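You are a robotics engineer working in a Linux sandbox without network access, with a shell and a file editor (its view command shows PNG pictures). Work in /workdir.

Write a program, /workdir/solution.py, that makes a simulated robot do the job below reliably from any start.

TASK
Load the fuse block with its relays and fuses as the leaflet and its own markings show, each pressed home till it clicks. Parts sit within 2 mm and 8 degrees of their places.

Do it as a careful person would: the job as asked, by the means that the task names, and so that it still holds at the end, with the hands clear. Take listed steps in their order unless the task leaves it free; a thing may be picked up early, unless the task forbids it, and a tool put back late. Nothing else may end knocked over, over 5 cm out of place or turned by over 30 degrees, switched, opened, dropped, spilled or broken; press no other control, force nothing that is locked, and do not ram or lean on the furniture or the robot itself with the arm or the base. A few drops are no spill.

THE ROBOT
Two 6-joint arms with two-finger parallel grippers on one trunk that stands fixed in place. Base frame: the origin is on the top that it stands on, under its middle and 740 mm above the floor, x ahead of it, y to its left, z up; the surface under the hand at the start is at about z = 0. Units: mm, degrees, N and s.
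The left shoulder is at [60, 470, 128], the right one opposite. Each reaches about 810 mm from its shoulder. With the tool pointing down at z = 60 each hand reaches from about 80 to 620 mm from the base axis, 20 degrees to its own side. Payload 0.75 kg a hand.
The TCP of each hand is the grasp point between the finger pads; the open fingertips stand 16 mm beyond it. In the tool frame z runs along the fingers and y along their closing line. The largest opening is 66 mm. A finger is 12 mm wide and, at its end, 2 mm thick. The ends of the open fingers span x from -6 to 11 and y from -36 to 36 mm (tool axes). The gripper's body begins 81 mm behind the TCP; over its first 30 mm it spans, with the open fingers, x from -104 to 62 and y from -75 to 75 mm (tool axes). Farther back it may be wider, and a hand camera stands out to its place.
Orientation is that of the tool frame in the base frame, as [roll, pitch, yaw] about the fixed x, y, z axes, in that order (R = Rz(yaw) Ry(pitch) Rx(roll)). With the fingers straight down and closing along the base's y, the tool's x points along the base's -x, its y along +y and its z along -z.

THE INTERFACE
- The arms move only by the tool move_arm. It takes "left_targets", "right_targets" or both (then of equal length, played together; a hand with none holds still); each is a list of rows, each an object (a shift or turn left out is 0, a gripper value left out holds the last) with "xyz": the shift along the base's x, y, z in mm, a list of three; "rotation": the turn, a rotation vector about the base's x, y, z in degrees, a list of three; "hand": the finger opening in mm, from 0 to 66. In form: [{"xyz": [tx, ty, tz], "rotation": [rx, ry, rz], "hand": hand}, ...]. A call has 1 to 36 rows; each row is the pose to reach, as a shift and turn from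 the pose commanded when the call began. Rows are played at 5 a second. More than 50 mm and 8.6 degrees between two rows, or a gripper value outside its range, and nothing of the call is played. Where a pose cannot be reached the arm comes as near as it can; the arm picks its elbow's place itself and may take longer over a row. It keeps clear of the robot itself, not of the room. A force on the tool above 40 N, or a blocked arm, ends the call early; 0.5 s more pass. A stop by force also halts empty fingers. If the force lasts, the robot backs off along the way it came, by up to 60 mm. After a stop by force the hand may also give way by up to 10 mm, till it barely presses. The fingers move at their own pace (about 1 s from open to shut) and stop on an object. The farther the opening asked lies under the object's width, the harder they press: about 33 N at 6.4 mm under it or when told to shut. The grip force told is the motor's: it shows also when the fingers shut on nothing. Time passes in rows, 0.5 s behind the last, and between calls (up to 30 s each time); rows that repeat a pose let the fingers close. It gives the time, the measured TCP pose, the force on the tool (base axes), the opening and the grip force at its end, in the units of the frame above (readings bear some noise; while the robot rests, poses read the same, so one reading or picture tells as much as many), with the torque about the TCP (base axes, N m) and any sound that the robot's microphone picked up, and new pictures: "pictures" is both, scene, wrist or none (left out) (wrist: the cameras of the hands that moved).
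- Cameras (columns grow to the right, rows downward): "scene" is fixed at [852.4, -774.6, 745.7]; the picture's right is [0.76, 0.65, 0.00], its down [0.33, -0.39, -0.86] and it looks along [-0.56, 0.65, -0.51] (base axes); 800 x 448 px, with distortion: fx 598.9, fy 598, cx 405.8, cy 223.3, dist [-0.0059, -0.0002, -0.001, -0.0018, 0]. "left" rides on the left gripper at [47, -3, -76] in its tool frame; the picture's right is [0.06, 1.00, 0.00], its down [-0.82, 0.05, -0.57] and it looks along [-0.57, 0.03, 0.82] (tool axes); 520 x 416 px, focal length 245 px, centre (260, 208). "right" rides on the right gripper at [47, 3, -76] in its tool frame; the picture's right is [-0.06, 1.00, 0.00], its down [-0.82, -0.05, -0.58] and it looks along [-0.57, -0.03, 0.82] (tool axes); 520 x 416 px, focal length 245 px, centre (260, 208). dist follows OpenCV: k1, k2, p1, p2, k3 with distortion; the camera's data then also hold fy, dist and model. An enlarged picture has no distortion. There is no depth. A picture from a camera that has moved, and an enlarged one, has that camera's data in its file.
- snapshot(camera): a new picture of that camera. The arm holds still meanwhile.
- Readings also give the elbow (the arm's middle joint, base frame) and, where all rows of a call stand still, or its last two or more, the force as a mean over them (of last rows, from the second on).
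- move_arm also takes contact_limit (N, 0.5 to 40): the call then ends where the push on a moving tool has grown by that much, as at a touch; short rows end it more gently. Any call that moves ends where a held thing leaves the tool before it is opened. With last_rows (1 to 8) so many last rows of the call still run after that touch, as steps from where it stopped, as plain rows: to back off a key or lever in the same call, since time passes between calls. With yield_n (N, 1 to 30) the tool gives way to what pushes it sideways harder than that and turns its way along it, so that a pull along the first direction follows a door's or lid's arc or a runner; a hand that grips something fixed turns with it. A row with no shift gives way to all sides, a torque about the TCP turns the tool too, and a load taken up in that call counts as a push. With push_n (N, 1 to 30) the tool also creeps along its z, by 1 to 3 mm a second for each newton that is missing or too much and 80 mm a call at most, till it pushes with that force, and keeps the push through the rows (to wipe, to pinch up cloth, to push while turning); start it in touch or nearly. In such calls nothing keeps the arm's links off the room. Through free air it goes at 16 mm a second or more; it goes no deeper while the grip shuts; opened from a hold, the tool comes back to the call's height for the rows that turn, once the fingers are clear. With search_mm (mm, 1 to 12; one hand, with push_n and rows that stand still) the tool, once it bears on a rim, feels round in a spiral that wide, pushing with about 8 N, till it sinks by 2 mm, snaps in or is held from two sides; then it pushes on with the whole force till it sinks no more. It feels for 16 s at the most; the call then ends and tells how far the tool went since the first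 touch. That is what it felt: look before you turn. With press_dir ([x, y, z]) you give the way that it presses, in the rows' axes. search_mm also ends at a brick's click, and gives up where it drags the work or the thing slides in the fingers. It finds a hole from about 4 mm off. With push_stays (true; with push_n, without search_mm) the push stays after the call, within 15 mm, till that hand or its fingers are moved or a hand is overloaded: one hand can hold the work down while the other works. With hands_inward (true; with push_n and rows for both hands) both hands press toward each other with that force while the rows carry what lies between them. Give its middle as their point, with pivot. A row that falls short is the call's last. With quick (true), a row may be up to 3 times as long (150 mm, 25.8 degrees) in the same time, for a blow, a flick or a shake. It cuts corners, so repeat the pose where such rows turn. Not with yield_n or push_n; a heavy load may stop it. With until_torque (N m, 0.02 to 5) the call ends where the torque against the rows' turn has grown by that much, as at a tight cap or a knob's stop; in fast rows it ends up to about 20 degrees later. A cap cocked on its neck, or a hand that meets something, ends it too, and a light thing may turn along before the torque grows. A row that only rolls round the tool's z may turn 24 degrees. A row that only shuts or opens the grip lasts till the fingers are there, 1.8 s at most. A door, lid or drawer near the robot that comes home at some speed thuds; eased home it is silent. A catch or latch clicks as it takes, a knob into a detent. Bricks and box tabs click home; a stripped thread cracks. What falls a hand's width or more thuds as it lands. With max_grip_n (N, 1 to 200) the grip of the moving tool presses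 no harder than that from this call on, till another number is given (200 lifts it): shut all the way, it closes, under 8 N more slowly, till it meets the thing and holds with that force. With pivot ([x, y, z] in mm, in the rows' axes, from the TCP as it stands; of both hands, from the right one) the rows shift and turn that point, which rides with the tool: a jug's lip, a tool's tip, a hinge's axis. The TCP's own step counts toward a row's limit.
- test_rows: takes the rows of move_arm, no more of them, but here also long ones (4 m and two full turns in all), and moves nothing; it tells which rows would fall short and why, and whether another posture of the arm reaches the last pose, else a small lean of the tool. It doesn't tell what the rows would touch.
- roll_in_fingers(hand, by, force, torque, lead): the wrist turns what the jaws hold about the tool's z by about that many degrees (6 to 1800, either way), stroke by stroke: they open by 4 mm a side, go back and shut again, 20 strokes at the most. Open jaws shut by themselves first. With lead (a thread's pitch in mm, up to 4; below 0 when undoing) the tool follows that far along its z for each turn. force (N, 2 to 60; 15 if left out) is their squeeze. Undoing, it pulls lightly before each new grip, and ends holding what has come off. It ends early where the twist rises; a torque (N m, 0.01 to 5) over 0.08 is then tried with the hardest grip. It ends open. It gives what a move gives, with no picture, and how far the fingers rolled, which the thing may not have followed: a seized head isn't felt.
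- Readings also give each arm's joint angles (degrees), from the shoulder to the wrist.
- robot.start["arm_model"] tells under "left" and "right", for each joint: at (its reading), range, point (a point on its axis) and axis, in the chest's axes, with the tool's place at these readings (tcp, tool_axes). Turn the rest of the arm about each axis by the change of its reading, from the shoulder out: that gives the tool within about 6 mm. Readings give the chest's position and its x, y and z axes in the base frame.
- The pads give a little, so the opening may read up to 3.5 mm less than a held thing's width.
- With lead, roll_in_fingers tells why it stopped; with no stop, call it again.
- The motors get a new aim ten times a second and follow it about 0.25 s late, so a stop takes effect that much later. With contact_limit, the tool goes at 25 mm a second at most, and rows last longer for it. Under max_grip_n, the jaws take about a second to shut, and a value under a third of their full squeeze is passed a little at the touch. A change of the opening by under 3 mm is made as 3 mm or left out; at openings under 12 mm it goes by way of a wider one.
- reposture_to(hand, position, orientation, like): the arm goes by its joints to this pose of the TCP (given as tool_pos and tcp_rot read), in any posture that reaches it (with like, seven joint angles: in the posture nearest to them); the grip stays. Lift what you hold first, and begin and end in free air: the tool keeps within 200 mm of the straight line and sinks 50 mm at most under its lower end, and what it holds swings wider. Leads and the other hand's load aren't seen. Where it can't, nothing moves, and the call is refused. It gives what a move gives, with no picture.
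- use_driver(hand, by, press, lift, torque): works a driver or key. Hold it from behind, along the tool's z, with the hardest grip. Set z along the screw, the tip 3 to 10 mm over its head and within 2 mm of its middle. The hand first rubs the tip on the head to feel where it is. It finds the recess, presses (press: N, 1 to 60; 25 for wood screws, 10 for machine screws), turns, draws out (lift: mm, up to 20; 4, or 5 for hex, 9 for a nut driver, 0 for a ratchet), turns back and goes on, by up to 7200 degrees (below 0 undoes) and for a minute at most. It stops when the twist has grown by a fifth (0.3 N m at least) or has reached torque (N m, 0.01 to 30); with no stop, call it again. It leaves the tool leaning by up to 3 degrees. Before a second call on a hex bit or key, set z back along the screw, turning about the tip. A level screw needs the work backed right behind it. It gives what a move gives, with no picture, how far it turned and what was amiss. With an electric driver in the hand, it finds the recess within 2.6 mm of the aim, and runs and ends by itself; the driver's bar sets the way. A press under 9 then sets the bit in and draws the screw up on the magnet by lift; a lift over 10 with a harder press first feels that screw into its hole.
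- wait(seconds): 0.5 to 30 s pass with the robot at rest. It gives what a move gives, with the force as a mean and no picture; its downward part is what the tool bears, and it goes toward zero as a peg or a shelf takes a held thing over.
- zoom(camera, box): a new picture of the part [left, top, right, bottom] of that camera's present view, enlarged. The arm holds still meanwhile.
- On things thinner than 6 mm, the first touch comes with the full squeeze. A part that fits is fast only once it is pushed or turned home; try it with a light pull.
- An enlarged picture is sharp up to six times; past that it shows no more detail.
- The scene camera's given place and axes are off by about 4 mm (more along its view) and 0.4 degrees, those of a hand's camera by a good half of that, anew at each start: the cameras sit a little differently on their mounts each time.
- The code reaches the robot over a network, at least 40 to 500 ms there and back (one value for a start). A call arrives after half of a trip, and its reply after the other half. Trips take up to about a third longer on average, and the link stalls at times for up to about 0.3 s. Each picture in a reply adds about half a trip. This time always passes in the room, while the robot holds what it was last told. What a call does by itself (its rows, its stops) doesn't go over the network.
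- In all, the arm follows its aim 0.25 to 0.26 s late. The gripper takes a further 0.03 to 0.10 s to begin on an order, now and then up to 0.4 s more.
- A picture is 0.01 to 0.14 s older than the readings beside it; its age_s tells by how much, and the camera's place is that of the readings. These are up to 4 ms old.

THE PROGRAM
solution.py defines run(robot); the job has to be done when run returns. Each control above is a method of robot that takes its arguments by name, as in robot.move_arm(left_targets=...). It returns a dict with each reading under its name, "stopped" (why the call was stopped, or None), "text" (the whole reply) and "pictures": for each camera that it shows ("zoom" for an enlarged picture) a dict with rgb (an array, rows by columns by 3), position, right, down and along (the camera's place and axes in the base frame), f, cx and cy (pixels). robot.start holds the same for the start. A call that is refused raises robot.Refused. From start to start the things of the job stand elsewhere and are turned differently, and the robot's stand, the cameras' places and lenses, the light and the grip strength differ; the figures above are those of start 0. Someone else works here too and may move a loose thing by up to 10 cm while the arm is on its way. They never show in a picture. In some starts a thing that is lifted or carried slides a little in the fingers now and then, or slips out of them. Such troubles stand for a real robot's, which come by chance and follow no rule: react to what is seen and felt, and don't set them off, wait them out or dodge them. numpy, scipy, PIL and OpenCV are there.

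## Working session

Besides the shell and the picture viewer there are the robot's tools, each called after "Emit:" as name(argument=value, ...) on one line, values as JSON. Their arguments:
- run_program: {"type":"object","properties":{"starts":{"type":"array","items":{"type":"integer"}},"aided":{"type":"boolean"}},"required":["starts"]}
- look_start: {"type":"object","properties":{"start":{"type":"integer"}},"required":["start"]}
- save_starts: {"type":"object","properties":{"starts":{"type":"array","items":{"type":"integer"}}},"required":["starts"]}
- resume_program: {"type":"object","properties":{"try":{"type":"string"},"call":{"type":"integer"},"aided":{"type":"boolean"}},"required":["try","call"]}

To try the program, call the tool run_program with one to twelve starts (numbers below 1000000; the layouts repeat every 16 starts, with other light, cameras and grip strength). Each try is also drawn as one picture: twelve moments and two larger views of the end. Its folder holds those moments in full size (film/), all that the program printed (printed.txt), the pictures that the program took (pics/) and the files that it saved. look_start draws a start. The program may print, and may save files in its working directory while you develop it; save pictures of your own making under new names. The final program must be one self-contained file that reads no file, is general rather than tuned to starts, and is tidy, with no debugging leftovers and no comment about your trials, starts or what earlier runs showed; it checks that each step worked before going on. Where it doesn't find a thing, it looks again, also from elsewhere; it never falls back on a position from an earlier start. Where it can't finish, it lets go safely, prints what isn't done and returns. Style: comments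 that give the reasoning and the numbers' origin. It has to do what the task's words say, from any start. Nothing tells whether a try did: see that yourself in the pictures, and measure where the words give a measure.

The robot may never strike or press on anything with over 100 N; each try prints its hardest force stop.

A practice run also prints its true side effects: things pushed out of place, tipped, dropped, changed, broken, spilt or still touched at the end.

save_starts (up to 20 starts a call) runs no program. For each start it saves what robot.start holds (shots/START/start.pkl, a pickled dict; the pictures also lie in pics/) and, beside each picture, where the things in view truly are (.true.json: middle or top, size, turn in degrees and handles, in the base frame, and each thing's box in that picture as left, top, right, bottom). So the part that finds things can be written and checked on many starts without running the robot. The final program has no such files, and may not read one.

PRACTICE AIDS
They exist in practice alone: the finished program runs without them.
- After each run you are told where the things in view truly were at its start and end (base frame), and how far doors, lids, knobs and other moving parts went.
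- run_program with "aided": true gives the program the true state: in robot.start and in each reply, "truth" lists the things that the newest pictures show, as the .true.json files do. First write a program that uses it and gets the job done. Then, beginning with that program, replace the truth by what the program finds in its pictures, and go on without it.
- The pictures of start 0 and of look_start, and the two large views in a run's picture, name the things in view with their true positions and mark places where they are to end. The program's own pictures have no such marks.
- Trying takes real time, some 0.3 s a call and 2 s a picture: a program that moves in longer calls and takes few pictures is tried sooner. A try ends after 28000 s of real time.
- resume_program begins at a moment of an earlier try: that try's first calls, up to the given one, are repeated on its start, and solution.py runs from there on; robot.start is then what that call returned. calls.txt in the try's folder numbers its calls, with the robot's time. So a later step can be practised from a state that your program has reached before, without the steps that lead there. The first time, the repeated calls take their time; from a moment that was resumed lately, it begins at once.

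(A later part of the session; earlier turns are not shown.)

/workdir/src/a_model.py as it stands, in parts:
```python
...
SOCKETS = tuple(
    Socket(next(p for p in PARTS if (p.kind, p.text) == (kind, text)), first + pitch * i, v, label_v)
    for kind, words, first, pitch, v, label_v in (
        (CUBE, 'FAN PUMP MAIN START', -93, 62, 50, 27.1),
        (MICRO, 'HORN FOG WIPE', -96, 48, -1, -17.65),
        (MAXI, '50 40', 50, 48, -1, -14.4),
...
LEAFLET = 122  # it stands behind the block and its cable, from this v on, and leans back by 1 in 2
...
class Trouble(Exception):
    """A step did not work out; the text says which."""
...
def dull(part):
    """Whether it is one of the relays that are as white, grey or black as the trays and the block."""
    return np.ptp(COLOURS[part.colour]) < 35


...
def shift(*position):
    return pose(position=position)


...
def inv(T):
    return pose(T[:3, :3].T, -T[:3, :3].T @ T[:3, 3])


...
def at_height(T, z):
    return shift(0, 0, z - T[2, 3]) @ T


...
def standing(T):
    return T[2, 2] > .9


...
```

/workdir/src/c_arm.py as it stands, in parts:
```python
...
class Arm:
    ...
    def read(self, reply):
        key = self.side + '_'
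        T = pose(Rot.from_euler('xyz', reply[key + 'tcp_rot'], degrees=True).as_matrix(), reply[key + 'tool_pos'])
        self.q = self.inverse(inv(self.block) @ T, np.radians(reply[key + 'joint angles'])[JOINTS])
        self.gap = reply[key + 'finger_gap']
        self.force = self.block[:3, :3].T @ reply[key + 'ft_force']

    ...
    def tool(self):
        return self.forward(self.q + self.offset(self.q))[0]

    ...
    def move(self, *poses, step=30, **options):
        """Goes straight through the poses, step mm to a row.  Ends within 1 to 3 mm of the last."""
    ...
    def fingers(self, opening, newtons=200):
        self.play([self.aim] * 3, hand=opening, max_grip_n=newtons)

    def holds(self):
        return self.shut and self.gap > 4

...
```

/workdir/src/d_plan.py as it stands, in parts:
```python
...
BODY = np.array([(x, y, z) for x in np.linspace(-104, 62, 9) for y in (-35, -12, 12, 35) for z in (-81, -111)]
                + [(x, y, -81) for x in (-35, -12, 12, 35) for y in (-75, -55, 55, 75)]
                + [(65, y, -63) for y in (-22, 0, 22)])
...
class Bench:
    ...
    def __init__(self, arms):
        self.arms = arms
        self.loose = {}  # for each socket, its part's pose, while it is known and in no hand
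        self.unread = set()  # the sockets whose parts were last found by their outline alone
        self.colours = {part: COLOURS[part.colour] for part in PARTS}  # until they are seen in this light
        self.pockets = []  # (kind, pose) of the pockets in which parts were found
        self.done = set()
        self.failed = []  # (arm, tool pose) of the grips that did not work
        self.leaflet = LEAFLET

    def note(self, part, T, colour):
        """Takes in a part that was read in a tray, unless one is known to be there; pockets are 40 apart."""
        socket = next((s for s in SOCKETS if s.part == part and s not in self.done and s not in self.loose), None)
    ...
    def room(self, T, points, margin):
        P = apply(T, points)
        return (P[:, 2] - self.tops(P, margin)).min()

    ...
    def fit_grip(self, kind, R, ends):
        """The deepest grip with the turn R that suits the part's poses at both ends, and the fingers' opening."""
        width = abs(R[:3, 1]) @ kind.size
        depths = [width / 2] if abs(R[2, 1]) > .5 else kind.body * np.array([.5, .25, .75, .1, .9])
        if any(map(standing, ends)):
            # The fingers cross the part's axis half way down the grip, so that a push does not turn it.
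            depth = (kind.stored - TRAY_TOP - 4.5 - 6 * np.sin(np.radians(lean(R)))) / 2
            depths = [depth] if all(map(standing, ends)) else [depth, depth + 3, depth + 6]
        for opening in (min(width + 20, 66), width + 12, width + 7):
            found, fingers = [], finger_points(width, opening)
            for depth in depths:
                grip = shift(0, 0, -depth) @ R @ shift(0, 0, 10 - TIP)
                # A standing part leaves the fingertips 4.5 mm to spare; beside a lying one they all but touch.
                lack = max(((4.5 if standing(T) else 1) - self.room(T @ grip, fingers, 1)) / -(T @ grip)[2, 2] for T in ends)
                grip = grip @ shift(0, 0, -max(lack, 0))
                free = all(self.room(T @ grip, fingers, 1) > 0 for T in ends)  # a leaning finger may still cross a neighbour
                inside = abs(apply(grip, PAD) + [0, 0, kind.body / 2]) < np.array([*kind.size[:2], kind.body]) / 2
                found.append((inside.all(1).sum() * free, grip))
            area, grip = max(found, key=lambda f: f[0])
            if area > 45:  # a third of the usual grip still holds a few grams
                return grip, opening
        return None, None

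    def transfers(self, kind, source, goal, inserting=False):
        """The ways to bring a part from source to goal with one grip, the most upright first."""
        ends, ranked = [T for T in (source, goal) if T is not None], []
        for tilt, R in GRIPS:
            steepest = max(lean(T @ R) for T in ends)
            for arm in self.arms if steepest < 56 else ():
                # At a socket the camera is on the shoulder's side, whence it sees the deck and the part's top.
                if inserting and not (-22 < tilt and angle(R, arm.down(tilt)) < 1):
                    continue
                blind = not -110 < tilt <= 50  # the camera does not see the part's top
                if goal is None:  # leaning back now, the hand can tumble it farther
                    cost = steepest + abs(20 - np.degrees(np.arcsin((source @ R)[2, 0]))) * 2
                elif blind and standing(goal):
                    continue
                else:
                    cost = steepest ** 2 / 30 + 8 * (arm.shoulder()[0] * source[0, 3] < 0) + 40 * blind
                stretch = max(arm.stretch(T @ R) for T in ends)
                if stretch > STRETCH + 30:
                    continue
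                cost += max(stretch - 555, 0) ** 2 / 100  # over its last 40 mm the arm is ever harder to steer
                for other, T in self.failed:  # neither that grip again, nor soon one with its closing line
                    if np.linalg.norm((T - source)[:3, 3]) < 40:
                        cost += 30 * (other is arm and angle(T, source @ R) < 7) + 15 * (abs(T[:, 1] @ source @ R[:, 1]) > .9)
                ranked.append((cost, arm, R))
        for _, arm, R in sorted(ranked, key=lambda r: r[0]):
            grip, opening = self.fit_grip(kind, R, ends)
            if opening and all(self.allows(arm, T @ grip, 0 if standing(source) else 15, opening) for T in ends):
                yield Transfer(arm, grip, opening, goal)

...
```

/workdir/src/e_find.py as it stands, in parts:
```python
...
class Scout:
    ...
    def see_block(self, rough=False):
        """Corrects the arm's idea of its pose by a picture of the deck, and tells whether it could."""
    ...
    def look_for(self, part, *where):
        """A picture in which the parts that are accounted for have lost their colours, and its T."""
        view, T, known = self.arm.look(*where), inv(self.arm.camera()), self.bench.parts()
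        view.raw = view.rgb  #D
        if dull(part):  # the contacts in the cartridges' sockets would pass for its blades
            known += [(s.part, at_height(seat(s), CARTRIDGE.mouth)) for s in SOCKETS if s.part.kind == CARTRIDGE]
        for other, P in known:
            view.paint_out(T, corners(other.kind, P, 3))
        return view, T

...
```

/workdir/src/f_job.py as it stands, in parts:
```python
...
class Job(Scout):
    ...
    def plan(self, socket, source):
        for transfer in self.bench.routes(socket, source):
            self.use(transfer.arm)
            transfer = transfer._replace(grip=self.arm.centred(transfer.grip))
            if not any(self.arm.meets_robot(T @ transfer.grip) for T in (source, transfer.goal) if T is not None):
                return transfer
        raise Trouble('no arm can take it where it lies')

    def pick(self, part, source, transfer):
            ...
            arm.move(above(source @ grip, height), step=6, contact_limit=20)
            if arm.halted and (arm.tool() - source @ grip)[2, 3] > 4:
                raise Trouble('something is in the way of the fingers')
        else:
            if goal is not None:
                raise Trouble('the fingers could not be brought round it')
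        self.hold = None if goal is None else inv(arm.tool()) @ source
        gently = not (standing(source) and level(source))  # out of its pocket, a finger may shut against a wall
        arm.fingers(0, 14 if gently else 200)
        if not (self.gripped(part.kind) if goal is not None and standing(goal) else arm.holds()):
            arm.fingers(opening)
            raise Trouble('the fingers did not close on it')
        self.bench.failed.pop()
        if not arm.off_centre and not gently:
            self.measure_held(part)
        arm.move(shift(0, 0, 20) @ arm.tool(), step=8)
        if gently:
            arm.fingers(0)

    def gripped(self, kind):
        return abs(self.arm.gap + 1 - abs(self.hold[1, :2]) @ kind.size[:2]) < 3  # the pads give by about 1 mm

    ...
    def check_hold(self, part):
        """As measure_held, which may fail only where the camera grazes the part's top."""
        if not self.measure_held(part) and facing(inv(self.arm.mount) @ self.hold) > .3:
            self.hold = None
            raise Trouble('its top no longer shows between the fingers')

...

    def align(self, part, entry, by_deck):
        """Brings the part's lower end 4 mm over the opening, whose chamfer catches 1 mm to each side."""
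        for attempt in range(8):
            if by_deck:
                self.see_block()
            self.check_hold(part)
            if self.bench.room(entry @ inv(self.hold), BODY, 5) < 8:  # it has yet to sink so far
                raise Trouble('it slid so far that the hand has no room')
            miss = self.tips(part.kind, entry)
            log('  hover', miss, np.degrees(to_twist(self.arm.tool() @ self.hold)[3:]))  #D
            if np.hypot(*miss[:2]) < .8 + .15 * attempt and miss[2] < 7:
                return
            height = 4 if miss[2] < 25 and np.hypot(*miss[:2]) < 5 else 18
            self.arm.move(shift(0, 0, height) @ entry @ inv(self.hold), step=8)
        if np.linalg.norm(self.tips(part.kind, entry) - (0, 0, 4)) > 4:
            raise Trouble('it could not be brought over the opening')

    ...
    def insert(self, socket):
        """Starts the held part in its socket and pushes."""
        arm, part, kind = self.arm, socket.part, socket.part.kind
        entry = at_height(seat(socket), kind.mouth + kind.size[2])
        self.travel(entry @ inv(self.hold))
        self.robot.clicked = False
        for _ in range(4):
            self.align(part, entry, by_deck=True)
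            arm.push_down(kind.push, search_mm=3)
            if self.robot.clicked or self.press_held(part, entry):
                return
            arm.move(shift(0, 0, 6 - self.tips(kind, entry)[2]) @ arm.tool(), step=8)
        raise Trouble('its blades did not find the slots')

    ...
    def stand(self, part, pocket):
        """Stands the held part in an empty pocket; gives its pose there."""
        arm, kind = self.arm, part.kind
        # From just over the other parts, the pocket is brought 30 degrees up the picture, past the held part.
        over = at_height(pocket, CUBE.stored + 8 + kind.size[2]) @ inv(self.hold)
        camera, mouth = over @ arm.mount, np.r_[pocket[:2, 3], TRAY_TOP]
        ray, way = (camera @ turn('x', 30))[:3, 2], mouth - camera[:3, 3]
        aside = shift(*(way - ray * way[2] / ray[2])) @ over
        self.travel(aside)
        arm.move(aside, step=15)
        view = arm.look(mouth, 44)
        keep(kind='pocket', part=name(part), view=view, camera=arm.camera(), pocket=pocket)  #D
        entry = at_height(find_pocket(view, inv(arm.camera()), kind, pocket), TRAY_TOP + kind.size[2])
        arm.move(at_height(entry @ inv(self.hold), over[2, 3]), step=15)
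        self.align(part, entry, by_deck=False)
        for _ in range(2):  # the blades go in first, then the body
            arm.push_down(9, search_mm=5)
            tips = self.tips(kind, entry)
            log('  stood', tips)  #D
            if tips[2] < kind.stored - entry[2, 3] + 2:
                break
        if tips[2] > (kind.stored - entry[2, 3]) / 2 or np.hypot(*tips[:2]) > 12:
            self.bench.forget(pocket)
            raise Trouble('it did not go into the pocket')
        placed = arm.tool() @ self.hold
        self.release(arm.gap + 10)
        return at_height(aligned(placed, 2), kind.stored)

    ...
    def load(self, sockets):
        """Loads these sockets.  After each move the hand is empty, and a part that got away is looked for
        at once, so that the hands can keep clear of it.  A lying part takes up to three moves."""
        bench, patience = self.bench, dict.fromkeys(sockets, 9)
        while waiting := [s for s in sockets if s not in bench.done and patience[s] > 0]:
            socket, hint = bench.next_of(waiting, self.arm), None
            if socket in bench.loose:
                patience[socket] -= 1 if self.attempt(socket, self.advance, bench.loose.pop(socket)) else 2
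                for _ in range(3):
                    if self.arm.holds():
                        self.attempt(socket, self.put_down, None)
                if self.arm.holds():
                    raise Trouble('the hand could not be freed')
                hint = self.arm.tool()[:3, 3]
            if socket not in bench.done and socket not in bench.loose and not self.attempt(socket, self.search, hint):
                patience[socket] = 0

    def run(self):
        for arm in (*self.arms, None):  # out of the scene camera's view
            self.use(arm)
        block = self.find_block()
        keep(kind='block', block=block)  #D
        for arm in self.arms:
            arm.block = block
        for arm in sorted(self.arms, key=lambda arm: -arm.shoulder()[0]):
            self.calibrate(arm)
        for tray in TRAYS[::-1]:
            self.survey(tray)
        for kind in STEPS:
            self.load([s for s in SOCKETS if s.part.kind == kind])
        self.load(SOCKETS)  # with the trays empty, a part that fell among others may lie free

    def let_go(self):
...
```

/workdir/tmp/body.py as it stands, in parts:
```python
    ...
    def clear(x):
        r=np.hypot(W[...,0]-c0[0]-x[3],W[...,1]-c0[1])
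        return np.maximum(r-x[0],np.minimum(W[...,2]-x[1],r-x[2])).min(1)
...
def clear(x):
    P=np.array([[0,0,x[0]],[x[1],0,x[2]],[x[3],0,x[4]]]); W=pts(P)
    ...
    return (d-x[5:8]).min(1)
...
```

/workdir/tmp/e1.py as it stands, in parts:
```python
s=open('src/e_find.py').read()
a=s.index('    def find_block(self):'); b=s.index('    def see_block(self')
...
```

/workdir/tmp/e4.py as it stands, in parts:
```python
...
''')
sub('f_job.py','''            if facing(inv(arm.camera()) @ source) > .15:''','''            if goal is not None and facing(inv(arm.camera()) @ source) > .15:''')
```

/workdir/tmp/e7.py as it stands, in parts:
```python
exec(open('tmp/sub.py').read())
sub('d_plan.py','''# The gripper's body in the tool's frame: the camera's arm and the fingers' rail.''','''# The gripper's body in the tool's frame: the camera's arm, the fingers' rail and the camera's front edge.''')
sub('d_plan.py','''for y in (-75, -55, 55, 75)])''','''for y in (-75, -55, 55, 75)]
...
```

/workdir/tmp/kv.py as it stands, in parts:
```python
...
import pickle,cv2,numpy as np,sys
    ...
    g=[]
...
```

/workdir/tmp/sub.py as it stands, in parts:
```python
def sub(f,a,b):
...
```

```bash
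cd /workdir && python - <<'E'
exec(open('tmp/sub.py').read())
sub('f_job.py', '''        arm.fingers(0, 14 if gently else 200)
        if not (''', '''        arm.fingers(0, 14 if gently else 200)
        for _ in range(3):
            if gently and arm.gap > abs(grip[:3, 1]) @ part.kind.size + 3:  # a fingertip has caught on a pocket's edge
                arm.move(shift(0, 0, 2) @ arm.tool(), step=1)
        if not (''')
sub('f_job.py', '''        if gently:
            arm.fingers(0)
''', '''        if gently:
            arm.fingers(0)
        if not arm.holds():
            raise Trouble('it did not come up with the hand')
''')
sub('d_plan.py', '''                free = all(self.room(T @ grip, fingers, 1) > 0 for T in ends)  # a leaning finger may still cross a neighbour
''', '''                # A finger that leans sideways may still cross a neighbour, and would hook it in its hollow.
                free = all(self.room(T @ grip, fingers, 1 + 12 * abs((T @ grip)[2, 1])) > 0 for T in ends)
''')
E
python build.py tmp/x_low.py; cp -r src src_v8
```

```text
1770 lines
```

Emit:
run_program(starts=[6,11,29,3,24], aided=true)

```text
start 6: the program ran to its end; ended at 1924 s after 1193 calls; force stops 0; side effects: none; picture: runs/044_start6/film.png
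truly, at the start (base frame, mm): black cube relay middle [381.0, 128.0, 22.0], turned -95.0 degrees; grey cube relay middle [431.0, 124.0, 22.0], turned -95.0 degrees; blue cube relay middle [377.0, 74.0, 22.0], turned -95.0 degrees; brown cube relay middle [426.0, 70.0, 22.0], turned -95.0 degrees; white micro relay middle [327.0, 78.0, 22.0], turned -95.0 degrees; green micro relay middle [282.0, 136.0, 22.0], turned -95.0 degrees; black micro relay middle [331.0, 132.0, 22.0], turned -95.0 degrees; red maxi fuse middle [354.0, -372.0, 20.0], turned -95.0 degrees; orange maxi fuse middle [394.0, -375.0, 20.0], turned -95.0 degrees; yellow maxi fuse middle [349.0, -425.0, 20.0], turned -95.0 degrees; blue maxi fuse middle [389.0, -429.0, 20.0], turned -95.0 degrees; pink cartridge fuse middle [274.0, -365.0, 24.0], turned -95.0 degrees; green cartridge fuse middle [314.0, -368.0, 24.0], turned -95.0 degrees; blue cartridge fuse middle [234.0, -361.0, 24.0], turned -95.0 degrees; red cartridge fuse middle [309.0, -422.0, 24.0], turned -95.0 degrees; yellow cartridge fuse middle [230.0, -415.0, 24.0], turned -95.0 degrees
truly, at the end (base frame, mm): black cube relay middle [395.0, -58.0, 55.0], turned -95.0 degrees; grey cube relay middle [389.0, -120.0, 55.0], turned -95.0 degrees; blue cube relay middle [384.0, -181.0, 55.0], turned -95.0 degrees; brown cube relay middle [379.0, -243.0, 55.0], turned -95.0 degrees; white micro relay middle [344.0, -51.0, 55.0], turned -95.0 degrees; green micro relay middle [340.0, -99.0, 55.0], turned -95.0 degrees; black micro relay middle [336.0, -146.0, 55.0], turned -95.0 degrees; red maxi fuse middle [331.0, -196.0, 53.0], turned -95.0 degrees; orange maxi fuse middle [327.0, -244.0, 53.0], turned -95.0 degrees; yellow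 maxi fuse middle [280.0, -240.0, 53.0], turned -95.0 degrees; blue maxi fuse middle [284.0, -192.0, 53.0], turned -95.0 degrees; pink cartridge fuse middle [297.0, -39.0, 48.0], turned -95.0 degrees; green cartridge fuse middle [295.0, -63.0, 48.0], turned -95.0 degrees; blue cartridge fuse middle [293.0, -86.0, 48.0], turned -95.0 degrees; red cartridge fuse middle [291.0, -110.0, 48.0], turned -95.0 degrees; yellow cartridge fuse middle [289.0, -134.0, 48.0], turned -95.0 degrees
OUTCOME []

start 11: the program ran to its end; ended at 3442 s after 1466 calls; force stops 1, the hardest at 40 N; side effects: none; picture: runs/044_start11/film.png
truly, at the start (base frame, mm): black cube relay middle [200.0, 247.0, 22.0], turned -84.0 degrees; grey cube relay middle [249.0, 252.0, 22.0], turned -84.0 degrees; blue cube relay middle [205.0, 193.0, 22.0], turned -84.0 degrees; brown cube relay middle [255.0, 198.0, 22.0], turned -84.0 degrees; white micro relay middle [155.0, 188.0, 22.0], turned -84.0 degrees; green micro relay middle [100.0, 237.0, 22.0], turned -84.0 degrees; black micro relay middle [150.0, 242.0, 22.0], turned -84.0 degrees; red maxi fuse middle [264.0, -249.0, 20.0], turned -84.0 degrees; orange maxi fuse middle [303.0, -245.0, 20.0], turned -84.0 degrees; yellow maxi fuse middle [269.0, -303.0, 20.0], turned -84.0 degrees; blue maxi fuse middle [309.0, -299.0, 20.0], turned -84.0 degrees; pink cartridge fuse middle [184.0, -257.0, 24.0], turned -84.0 degrees; green cartridge fuse middle [224.0, -253.0, 24.0], turned -84.0 degrees; blue cartridge fuse middle [144.0, -261.0, 24.0], turned -84.0 degrees; red cartridge fuse middle [229.0, -307.0, 24.0], turned -84.0 degrees; yellow cartridge fuse middle [149.0, -315.0, 24.0], turned -84.0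 degrees
truly, at the end (base frame, mm): black cube relay middle [247.0, 67.0, 55.0], turned -84.0 degrees; grey cube relay middle [253.0, 5.0, 55.0], turned -84.0 degrees; blue cube relay middle [259.0, -57.0, 55.0], turned -84.0 degrees; brown cube relay middle [265.0, -118.0, 55.0], turned -84.0 degrees; white micro relay middle [196.0, 64.0, 55.0], turned -84.0 degrees; green micro relay middle [200.0, 17.0, 55.0], turned -85.0 degrees; black micro relay middle [205.0, -31.0, 55.0], turned -85.0 degrees; red maxi fuse middle [210.0, -81.0, 53.0], turned -84.0 degrees; orange maxi fuse middle [215.0, -129.0, 53.0], turned -84.0 degrees; yellow maxi fuse middle [167.0, -134.0, 53.0], turned -84.0 degrees; blue maxi fuse middle [162.0, -86.0, 53.0], turned -84.0 degrees; pink cartridge fuse middle [159.0, -52.0, 48.0], turned -84.0 degrees; green cartridge fuse middle [149.0, 44.0, 48.0], turned -85.0 degrees; blue cartridge fuse middle [152.0, 20.0, 48.0], turned -84.0 degrees; red cartridge fuse middle [154.0, -4.0, 48.0], turned -84.0 degrees; yellow cartridge fuse middle [154.0, -395.0, 7.0], turned -79.0 degrees
OUTCOME [('yellow cartridge fuse 60', False)]

start 29: the program ran to its end; ended at 2672 s after 1492 calls; force stops 1, the hardest at 46 N; side effects: none; picture: runs/044_start29/film.png
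truly, at the start (base frame, mm): black cube relay middle [340.0, 159.0, 22.0], turned -88.0 degrees; grey cube relay middle [390.0, 161.0, 22.0], turned -88.0 degrees; blue cube relay middle [342.0, 105.0, 22.0], turned -88.0 degrees; brown cube relay middle [392.0, 107.0, 22.0], turned -88.0 degrees; white micro relay middle [292.0, 103.0, 22.0], turned -88.0 degrees; green micro relay middle [240.0, 156.0, 22.0], turned -88.0 degrees; black micro relay middle [290.0, 157.0, 22.0], turned -88.0 degrees; red maxi fuse middle [373.0, -340.0, 20.0], turned -88.0 degrees; orange maxi fuse middle [413.0, -339.0, 20.0], turned -88.0 degrees; yellow maxi fuse middle [375.0, -394.0, 20.0], turned -88.0 degrees; blue maxi fuse middle [415.0, -393.0, 20.0], turned -88.0 degrees; pink cartridge fuse middle [293.0, -343.0, 24.0], turned -88.0 degrees; green cartridge fuse middle [333.0, -341.0, 24.0], turned -88.0 degrees; blue cartridge fuse middle [253.0, -344.0, 24.0], turned -88.0 degrees; red cartridge fuse middle [335.0, -395.0, 24.0], turned -88.0 degrees; yellow cartridge fuse middle [255.0, -398.0, 24.0], turned -88.0 degrees
truly, at the end (base frame, mm): black cube relay middle [375.0, -24.0, 55.0], turned -88.0 degrees; grey cube relay middle [378.0, -86.0, 55.0], turned -88.0 degrees; blue cube relay middle [380.0, -147.0, 55.0], turned -88.0 degrees; brown cube relay middle [382.0, -210.0, 55.0], turned -88.0 degrees; white micro relay middle [324.0, -23.0, 55.0], turned -88.0 degrees; green micro relay middle [326.0, -70.0, 55.0], turned -88.0 degrees; black micro relay middle [328.0, -119.0, 55.0], turned -88.0 degrees; red maxi fuse middle [330.0, -168.0, 53.0], turned -88.0 degrees; orange maxi fuse middle [331.0, -217.0, 53.0], turned -88.0 degrees; yellow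 maxi fuse middle [283.0, -218.0, 53.0], turned -88.0 degrees; blue maxi fuse middle [282.0, -170.0, 53.0], turned -88.0 degrees; pink cartridge fuse middle [280.0, -136.0, 48.0], turned -88.0 degrees; green cartridge fuse middle [277.0, -40.0, 48.0], turned -88.0 degrees; blue cartridge fuse middle [278.0, -64.0, 48.0], turned -88.0 degrees; red cartridge fuse middle [279.0, -88.0, 48.0], turned -88.0 degrees; yellow cartridge fuse middle [279.0, -112.0, 48.0], turned -88.0 degrees
OUTCOME []

start 3: the program ran to its end; ended at 2179 s after 1202 calls; force stops 0; side effects: none; picture: runs/044_start3/film.png
truly, at the start (base frame, mm): black cube relay middle [113.0, -300.0, 22.0], turned 85.0 degrees; grey cube relay middle [63.0, -296.0, 22.0], turned 85.0 degrees; blue cube relay middle [117.0, -247.0, 22.0], turned 85.0 degrees; brown cube relay middle [67.0, -242.0, 22.0], turned 85.0 degrees; black micro relay middle [162.0, -304.0, 22.0], turned 85.0 degrees; red maxi fuse middle [139.0, 199.0, 20.0], turned 85.0 degrees; orange maxi fuse middle [99.0, 202.0, 20.0], turned 85.0 degrees; yellow maxi fuse middle [143.0, 253.0, 20.0], turned 85.0 degrees; blue maxi fuse middle [103.0, 256.0, 20.0], turned 85.0 degrees; pink cartridge fuse middle [218.0, 193.0, 24.0], turned 85.0 degrees; green cartridge fuse middle [179.0, 196.0, 24.0], turned 85.0 degrees; blue cartridge fuse middle [258.0, 189.0, 24.0], turned 85.0 degrees; red cartridge fuse middle [183.0, 250.0, 24.0], turned 85.0 degrees; yellow cartridge fuse middle [263.0, 243.0, 24.0], turned 85.0 degrees; pink cartridge fuse middle [223.0, 246.0, 24.0], turned 85.0 degrees
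truly, at the end (base frame, mm): black cube relay middle [99.0, -115.0, 55.0], turned 85.0 degrees; grey cube relay middle [104.0, -53.0, 55.0], turned 85.0 degrees; blue cube relay middle [109.0, 9.0, 55.0], turned 86.0 degrees; brown cube relay middle [114.0, 71.0, 55.0], turned 86.0 degrees; white micro relay middle [149.0, -122.0, 55.0], turned 85.0 degrees; green micro relay middle [153.0, -74.0, 55.0], turned 85.0 degrees; black micro relay middle [157.0, -26.0, 55.0], turned 85.0 degrees; red maxi fuse middle [161.0, 23.0, 53.0], turned 85.0 degrees; orange maxi fuse middle [165.0, 71.0, 53.0], turned 85.0 degrees; yellow maxi fuse middle [213.0, 68.0, 54.0], turned 85.0 degrees; blue maxi fuse middle [209.0, 20.0, 53.0], turned 85.0 degrees; pink cartridge fuse middle [197.0, -134.0, 48.0], turned 85.0 degrees; green cartridge fuse middle [199.0, -110.0, 48.0], turned 85.0 degrees; blue cartridge fuse middle [200.0, -85.0, 48.0], turned 85.0 degrees; red cartridge fuse middle [202.0, -62.0, 48.0], turned 86.0 degrees; yellow cartridge fuse middle [204.0, -38.0, 48.0], turned 85.0 degrees
OUTCOME []

start 24: the program ran to its end; ended at 959 s after 656 calls; force stops 0; side effects: none; picture: runs/044_start24/film.png
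truly, at the start (base frame, mm): black cube relay middle [175.0, 245.0, 22.0], turned -84.0 degrees; grey cube relay middle [225.0, 250.0, 22.0], turned -84.0 degrees; blue cube relay middle [180.0, 191.0, 22.0], turned -84.0 degrees; brown cube relay middle [230.0, 196.0, 22.0], turned -84.0 degrees; white micro relay middle [130.0, 186.0, 22.0], turned -84.0 degrees; green micro relay middle [75.0, 235.0, 22.0], turned -84.0 degrees; black micro relay middle [125.0, 240.0, 22.0], turned -84.0 degrees; red maxi fuse middle [239.0, -251.0, 20.0], turned -84.0 degrees; orange maxi fuse middle [279.0, -247.0, 20.0], turned -84.0 degrees; yellow maxi fuse middle [244.0, -305.0, 20.0], turned -84.0 degrees; blue maxi fuse middle [284.0, -301.0, 20.0], turned -84.0 degrees; pink cartridge fuse middle [159.0, -259.0, 24.0], turned -84.0 degrees; green cartridge fuse middle [199.0, -255.0, 24.0], turned -84.0 degrees; blue cartridge fuse middle [119.0, -263.0, 24.0], turned -84.0 degrees; red cartridge fuse middle [204.0, -309.0, 24.0], turned -84.0 degrees; yellow cartridge fuse middle [125.0, -317.0, 24.0], turned -84.0 degrees
truly, at the end (base frame, mm): black cube relay middle [222.0, 65.0, 55.0], turned -84.0 degrees; grey cube relay middle [228.0, 3.0, 55.0], turned -84.0 degrees; blue cube relay middle [234.0, -58.0, 55.0], turned -84.0 degrees; brown cube relay middle [240.0, -120.0, 56.0], turned -84.0 degrees; white micro relay middle [171.0, 63.0, 55.0], turned -84.0 degrees; green micro relay middle [175.0, 15.0, 55.0], turned -84.0 degrees; black micro relay middle [180.0, -33.0, 55.0], turned -85.0 degrees; red maxi fuse middle [185.0, -82.0, 53.0], turned -84.0 degrees; orange maxi fuse middle [272.0, -296.0, 23.0], turned 97.0 degrees; blue maxi fuse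 middle [137.0, -87.0, 53.0], turned -84.0 degrees; pink cartridge fuse middle [159.0, -259.0, 24.0], turned -84.0 degrees; green cartridge fuse middle [199.0, -255.0, 24.0], turned -84.0 degrees; blue cartridge fuse middle [119.0, -263.0, 24.0], turned -84.0 degrees; red cartridge fuse middle [204.0, -309.0, 24.0], turned -84.0 degrees; yellow cartridge fuse middle [125.0, -317.0, 24.0], turned -84.0 degrees; pink cartridge fuse middle [164.0, -313.0, 24.0], turned -84.0 degrees
```

```bash
cd /workdir; python tmp/dr.py 'runs/044*' | grep -E "^0|!|tumble|\] $" | sed 's/F\[[-0-9 ]*\] //g' | cut -c1-240; tail -32 runs/044_start24/log.txt | grep -v deck | cut -c1-170
```

```text
044_start11
  white micro HORN 342A[-231 -28][-212 -33 28] 363tumble [-422 192 7] [-87 -27 27] 401pocket 430SOCK OK 
  blue cartridge 20 704A[223 -82][261 -171 4] [263 -159 6] [6 124 124] 950lay !it is not where [195 -129 6] [2 126 126] 1006pocket 1034SOCK OK 
  red cartridge 50 769A[272 -2][279 -18 22] [287 -26 24] [86 29 29] 1071lay 1091pocket 1124SOCK OK !no arm can take 
  yellow cartridge 60 798A[273 -92][357 -91 5] [346 -92 7] [1 -89 1] 1176tumble !the fingers did not 1213tumble !the fingers did not 1247tumble !it slipped out of !it slipped out of ... +10 !the fingers did not
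044_start24
  orange maxi 40 514A[224 78][229 64 22] [230 49 23] [89 7 7] 559lay !it slipped out of [419 102 4] [76 56 56] 599pocket !it slid so far !it slid so far !it slid so far ... +1 !it slid so far
044_start29
  brown cube START 168A[-218 77][-218 69 22] 187SOCK !the fingers could not 227SOCK !the fingers could not 261SOCK OK 
  green cartridge 40 805A[228 -1][235 -23 23] [220 -33 24] [87 -23 -23] 1092lay !it is not where [220 -33 24] [87 -23 -23] 1121lay !it is not where 1146tumble [-1 -164 26] [-0 0 179] ... +2 OK
044_start3
  pink cartridge 30 632A[223 -44][228 -51 23] [239 -44 30] [-1 52 0] 799SOCK OK 827pocket !no arm can take 867SOCK OK 
  red cartridge 50 735A[272 -9][270 10 24] [246 16 24] [-75 -59 59] 1078lay !it slipped out of 1132tumble [241 -166 25] [-0 0 89] 1171SOCK OK 
044_start6
 569   part 0.9 [231.01  45.74  23.74] [89.93  7.96  7.68]
 569   grip miss [-0.58 -0.1  -2.82]
 577   ! stopped in row 7 (right hand): the held thing left the tool [reset] [] [1.37 0.67 1.2 ] 0.0
 578 TROUBLE it slipped out of the fingers
 580 SEARCH orange maxi fuse 40 [403.31 116.93  69.05]
 589   spot 0.53 [411.88 106.93  10.  ]
 591   outline 0.92 [409.55 105.16   4.5 ] [75.73 58.11 58.11]
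 593   read at [409.55 105.16   4.5 ] 0.5 [404.94 122.5   23.79] [-32.74  39.92  96.64]
 595   read at [409.55 105.16   4.5 ] 0.88 [419.94 101.35   5.09] [76.57 56.1  56.32]
 597   read at [409.55 105.16   4.5 ] 0.89 [420.29 102.38   4.79] [76.02 56.44 56.23]
 597   FOUND [-0.62 -0.52] [419.58 102.05   4.5 ] [76.59 56.42 56.42]
 599 == orange maxi fuse 40 right lean 48.0 goal [276.67  79.33  36.1    0.     0.     3.14]
 602   part 0.89 [423.1   97.92   3.56] [76.59 55.84 55.56]
 602   grip miss [-2.27  5.08 33.9 ]
 604   part 0.89 [422.73  97.94   3.63] [76.8  55.74 55.24]
 604   grip miss [ 0.58 -0.02 24.57]
 606   part 0.89 [422.21  97.61   3.64] [77.03 55.48 54.74]
 606   grip miss [ 1.23  1.35 -2.19]
 615   pocket 0.9 [ 1.02 10.74]
 617   held 0.9 [1.64 0.43 0.18] [-0.18  0.58  0.09] 
 617   hover [-1.22  0.28 30.9 ] [ -0.12  -0.32 179.95]
 619   held 0.91 [-0.01  0.03  0.1 ] [ 0.41 -0.    0.04] 
 619 TROUBLE it slid so far that the hand has no room
 625   pocket 0.92 [ 0.62 11.32]
 627   held 0.9 [ 0.01 -0.02 -0.08] [-0.12 -0.   -0.03] 
 627 TROUBLE it slid so far that the hand has no room
 633   pocket 0.9 [ 1.06 11.06]
 635   held 0.9 [0.01 0.   0.01] [0.41 0.02 0.01] 
 635 TROUBLE it slid so far that the hand has no room
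 641   pocket 0.91 [ 1.13 11.02]
 643   held 0.9 [-0.01  0.02  0.03] [ 0.02 -0.01  0.01] 
 643 TROUBLE it slid so far that the hand has no room
```

```bash
cd /workdir && f() { awk -v a=$2 -v b=$3 '$1>=a && $1<=b' runs/044_start$1/log.txt | grep -v -E "deck|move miss" | cut -c1-190; echo; }; f 11 1150 1225; f 29 187 226 | grep -v "read at"; f 29 1092 1098; python tmp/kv.py 044_start11:1160:1212 044_start29:1092:1098 044_start29:187:197 | cut -c1-600
```

```text
1152   part 0.96 [-31.71 -49.14  61.92] [-0.32 -0.47 -0.16]
1152   result red cartridge fuse 50 clicked True proud 0.62
1152 TROUBLE no arm can take it where it lies
1154 SEARCH yellow cartridge fuse 60 [-30.81 -50.22  86.45]
1157   outline 0.73 [ -6.54 -49.09  55.5 ] [127.28 127.28   0.  ]
1163   read at [ -6.54 -49.09  55.5 ] 0.45 [-17.44 -30.23  52.02] [   3.67 -134.14 -119.43]
1166   read at [ -6.54 -49.09  55.5 ] 0.42 [ -0.38 -36.48  44.26] [-93.46  14.44   2.22]
1169   read at [ -6.54 -49.09  55.5 ] 0.46 [-31.89 -17.06  75.24] [ -88.9   -54.19 -129.27]
1175   read at [ -6.54 -49.09  55.5 ] 0.57 [-44.21 -22.    41.26] [ 87.43 -37.46 -67.25]
1176 == yellow cartridge fuse 60 right lean 20.0 goal None
1178   grip miss [ 0.17 -0.   38.04]
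1179   grip miss [-0.82  0.75 23.72]
1180   grip miss [-0.08  0.47 -3.02]
1182 TROUBLE the fingers did not close on it
1184 SEARCH yellow cartridge fuse 60 [ -3.63 -48.22  56.23]
1190   outline 0.67 [ -3.02 -49.5   55.5 ] [  7.85 179.83   0.  ]
1196   read at [ -3.02 -49.5   55.5 ] 0.33 [-28.82 -37.51  42.73] [-92.24  -0.41   2.59]
1199   read at [ -3.02 -49.5   55.5 ] 0.42 [-28.19 -41.84  36.9 ] [  1.41 130.27 116.41]
1202   read at [ -3.02 -49.5   55.5 ] 0.4 [-25.04 -18.54  78.56] [ -86.28  -49.21 -134.36]
1208   read at [ -3.02 -49.5   55.5 ] 0.64 [-37.97 -36.59  34.6 ] [-72.86 -66.94  63.73]
1213 == yellow cartridge fuse 60 left lean 20.0 goal None
1215   grip miss [ 0.44  0.23 34.6 ]
1216   grip miss [-0.41  1.31 25.1 ]
1217   grip miss [ 0.53  0.89 -2.09]
1219 TROUBLE the fingers did not close on it
1221 SEARCH yellow cartridge fuse 60 [ -1.55 -44.61  74.3 ]

 187 == brown cube relay START right lean 27.92 goal [93.  50.  73.3  0.   0.   0. ]
 192   part 0.95 [-230.25   60.91   36.21] [ 22.88 -24.25  -1.45]
 192   grip miss [ 0.62  0.17 38.17]
 195   part 0.94 [-230.8    61.19   36.56] [ 22.88 -24.26  -1.5 ]
 195   grip miss [ 5.79 -6.57 10.48]
 197   part 0.94 [-230.38   60.81   35.65] [ 22.84 -24.29  -1.41]
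 197   grip miss [-1.32 -0.15 28.13]
 199   part 0.94 [-230.6    60.89   35.77] [ 22.87 -24.37  -1.47]
 199   grip miss [ 2.1  -3.78 19.36]
 201   part 0.94 [-230.59   60.82   36.13] [ 22.85 -24.36  -1.41]
 201   grip miss [ 2.48 -2.83 18.43]
 203   part 0.94 [-230.62   60.96   35.95] [ 22.89 -24.33  -1.46]
 203   grip miss [ 1.58 -2.64 17.59]
 205   part 0.94 [-230.66   60.83   35.94] [ 22.93 -24.31  -1.46]
 205   grip miss [-1.81  3.05 27.98]
 207   part 0.94 [-230.06   60.68   36.05] [ 22.88 -24.42  -1.51]
 207   grip miss [ 0.35  1.35 26.04]
 208 TROUBLE the fingers could not be brought round it
 210 SEARCH brown cube relay START [-221.15   60.19   43.21]
 218 stock brown cube relay START [-231.    61.5   40.2] [78. 48. 31.]
 222   lean [ -0.1   -1.     0.82  22.3  -24.26  -2.13]

1092 == green cartridge fuse 40 right lean 0.0 goal [409.55  50.45   6.     1.48   0.61   0.61]
1098   part 0.74 [222.96 -33.46  20.86] [ 87.58 -22.41 -22.83]
1098 TROUBLE it is not where it was seen

044_start11:1160:1212 [(1160, 65.9), (1161, 65.9), (1164, 65.9), (1167, 65.9), (1170, 65.9), (1171, 65.9), (1172, 65.9), (1173, 65.9), (1177, 33.8), (1178, 33.8), (1179, 33.8), (1180, 33.8), (1181, 0.0), (1182, 9.0), (1185, 33.8), (1186, 33.8), (1187, 33.8), (1188, 33.8), (1189, 65.9), (1191, 65.9), (1192, 65.9), (1193, 65.9), (1194, 65.9), (1197, 65.9), (1200, 65.9), (1203, 65.9), (1204, 65.9), (1205, 65.9), (1206, 65.9), (1209, 65.9), (1210, 65.9), (1211, 65.9)]
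044_start29:1092:1098 [(1093, 26.8), (1094, 26.8), (1095, 26.8), (1096, 33.8), (1097, 33.8)]
044_start29:187:197 [(188, 0.0), (189, 0.0), (190, 47.6), (191, 47.6), (193, 47.6), (196, 47.6)]
```

View /workdir/tmp/a.png

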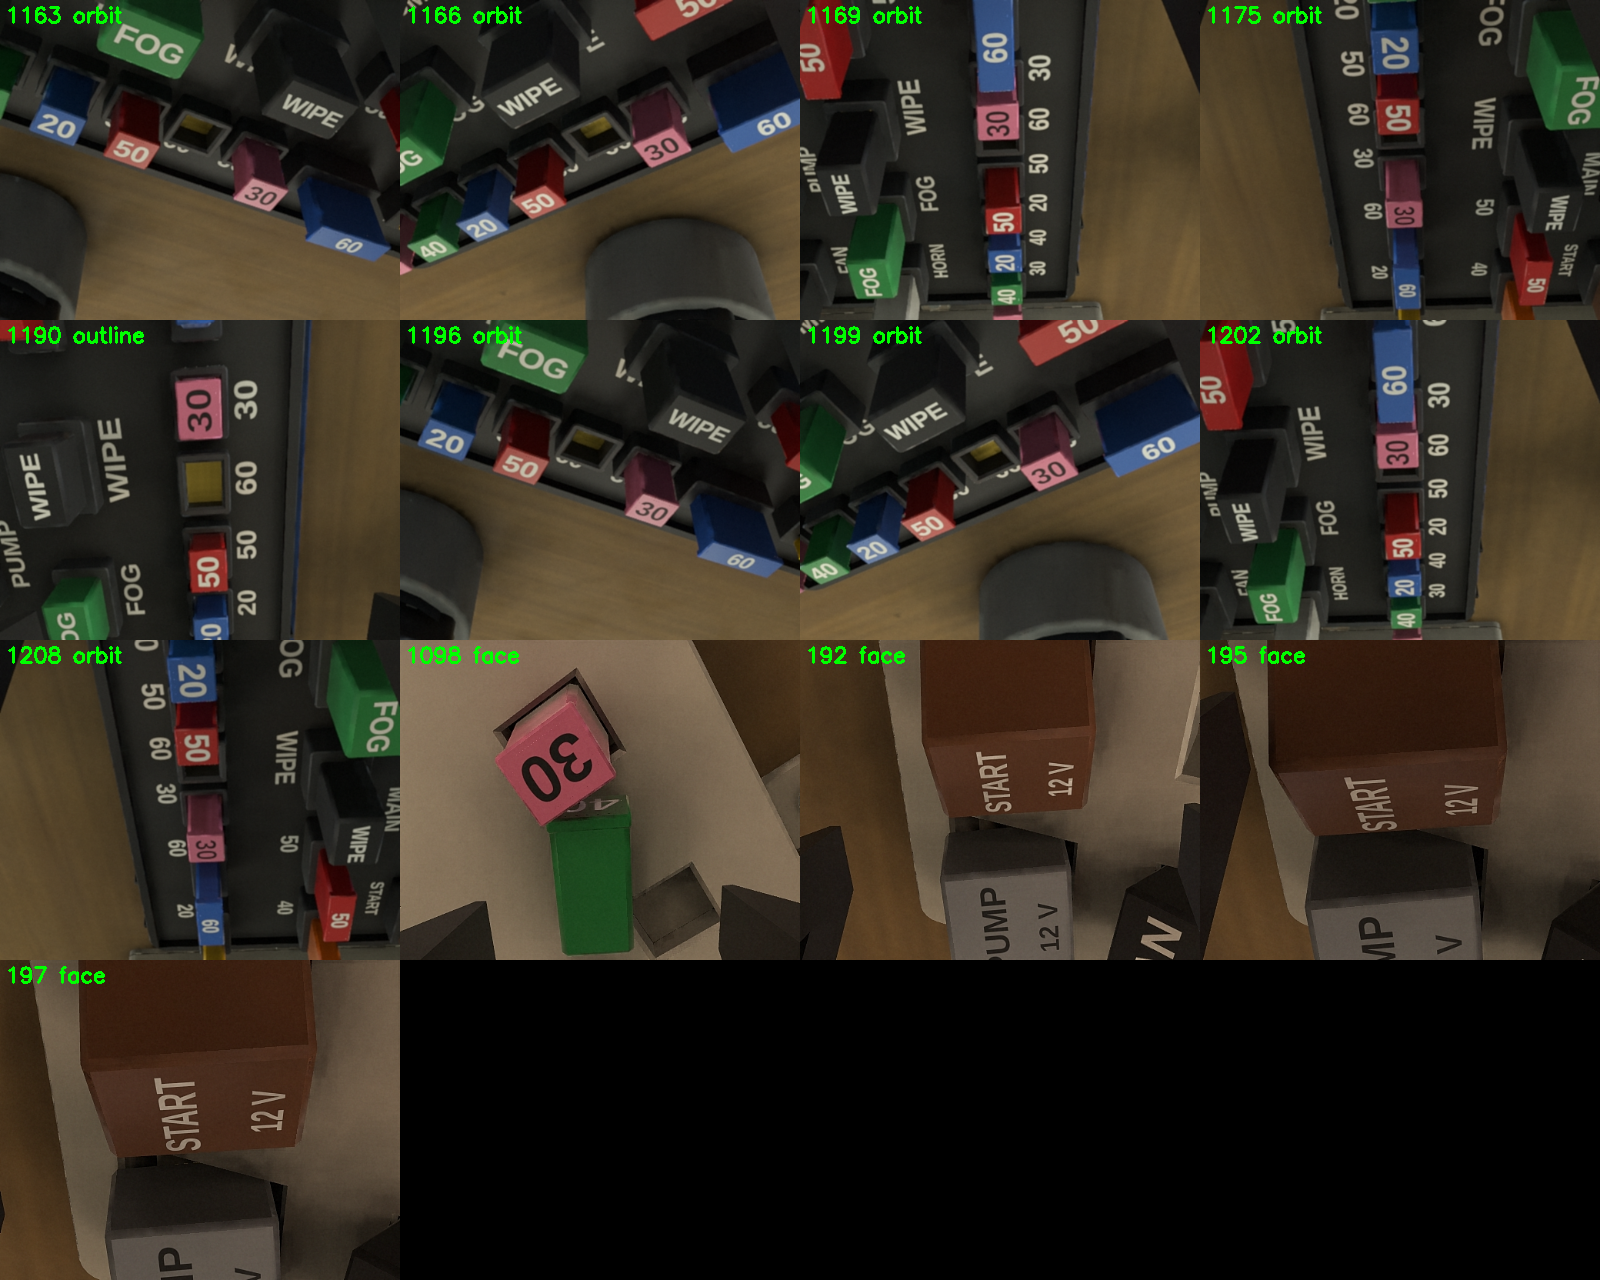

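```bash
cd /workdir && python - <<'E'
exec(open('tmp/sub.py').read())
sub('e_find.py', "if dull(part):  # the contacts in the cartridges' sockets would pass for its blades",
                 "if dull(part) or part.colour == 'yellow':  # the brass in the cartridges' sockets would mislead")
sub('f_job.py', '''        raise Trouble('no arm can take it where it lies')
''', '''        self.bench.loose[socket] = source
        raise Trouble('no arm can take it where it lies')
''')
sub('f_job.py', '''    def align(self, part, entry, by_deck):
        """Brings the part's lower end 4 mm over the opening, whose chamfer catches 1 mm to each side."""
        for attempt in range(8):
            if by_deck:
                self.see_block()
            self.check_hold(part)
            if self.bench.room(entry @ inv(self.hold), BODY, 5) < 8:  # it has yet to sink so far
''', '''    def align(self, part, expected, seen=None):
        """Brings the part's lower end 4 mm over an opening, whose chamfer catches 1 mm to each side.
        Unless the opening itself has been seen, the hand takes its bearings from the deck."""
        entry = expected if seen is None else seen
        for attempt in range(8):
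            if seen is None:
                self.see_block()
            self.check_hold(part)
            if self.bench.room(expected @ inv(self.hold), BODY, 5) < 8:  # it has yet to sink so far
''')
sub('f_job.py', "self.align(part, entry, by_deck=True)", "self.align(part, entry)")
sub('f_job.py', "self.align(part, entry, by_deck=False)", "self.align(part, at_height(pocket, entry[2, 3]), entry)")
sub('f_job.py', '''                    if self.arm.holds():
                        self.attempt(socket, self.put_down, None)
''', '''                    if self.arm.holds() and not self.attempt(socket, self.put_down, None):
                        self.hold = None  # so that it goes on the bench
''')
sub('f_job.py', '''        self.load(SOCKETS)  # with the trays empty, a part that fell among others may lie free
''', '''        self.bench.spare = 0  # last of all the hand may go as near to the robot's foot as the robot lets it
        self.load(SOCKETS)  # with the trays empty, a part that fell among others may lie free
''')
sub('d_plan.py', '''        self.leaflet = LEAFLET

''', '''        self.leaflet = LEAFLET
        self.spare = 15  # kept between the robot and a hand at a lying part, whose place is 10 mm uncertain

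''')
sub('d_plan.py', "0 if standing(source) else 15, opening)", "0 if standing(source) else self.spare, opening)")
E
python build.py tmp/x_drop.py; cat tmp/x_drop.py | head -12 | cut -c1-200
```

```text
1775 lines


class Job(Job):
    N = 6
    def pick(self, part, source, transfer):
        super().pick(part, source, transfer)
        if part in self.todrop and transfer.goal is not None:
            self.todrop.remove(part); rng = self.rng; arm = self.arm
            back = arm.tool(); mode = rng.choice(list('AABC')); a = rng.uniform(0, 6.3); off = np.array([np.cos(a), np.sin(a), 0])
            if mode == 'A': T = shift(*off * rng.uniform(3, 8)) @ at_height(back, rng.uniform(60, 110))
            else:
                f = rng.uniform(0, 1) if mode == 'B' else 1
```

```bash
cd /workdir && python - <<'E'
exec(open('tmp/sub.py').read())
sub('f_job.py', '''        self.bench.spare = 0  # last of all the hand may go as near to the robot's foot as the robot lets it
        self.load(SOCKETS)  # with the trays empty, a part that fell among others may lie free
''', '''        # With the trays empty, a part that fell among others may lie free.  So what is left is looked
        # for afresh, and now the hand may go as near to the robot's foot as the robot lets it.
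        self.bench.loose.clear()
        self.bench.spare = 0
        self.load(SOCKETS)
''')
E
python build.py tmp/x_drop.py
```

```text
1778 lines
```

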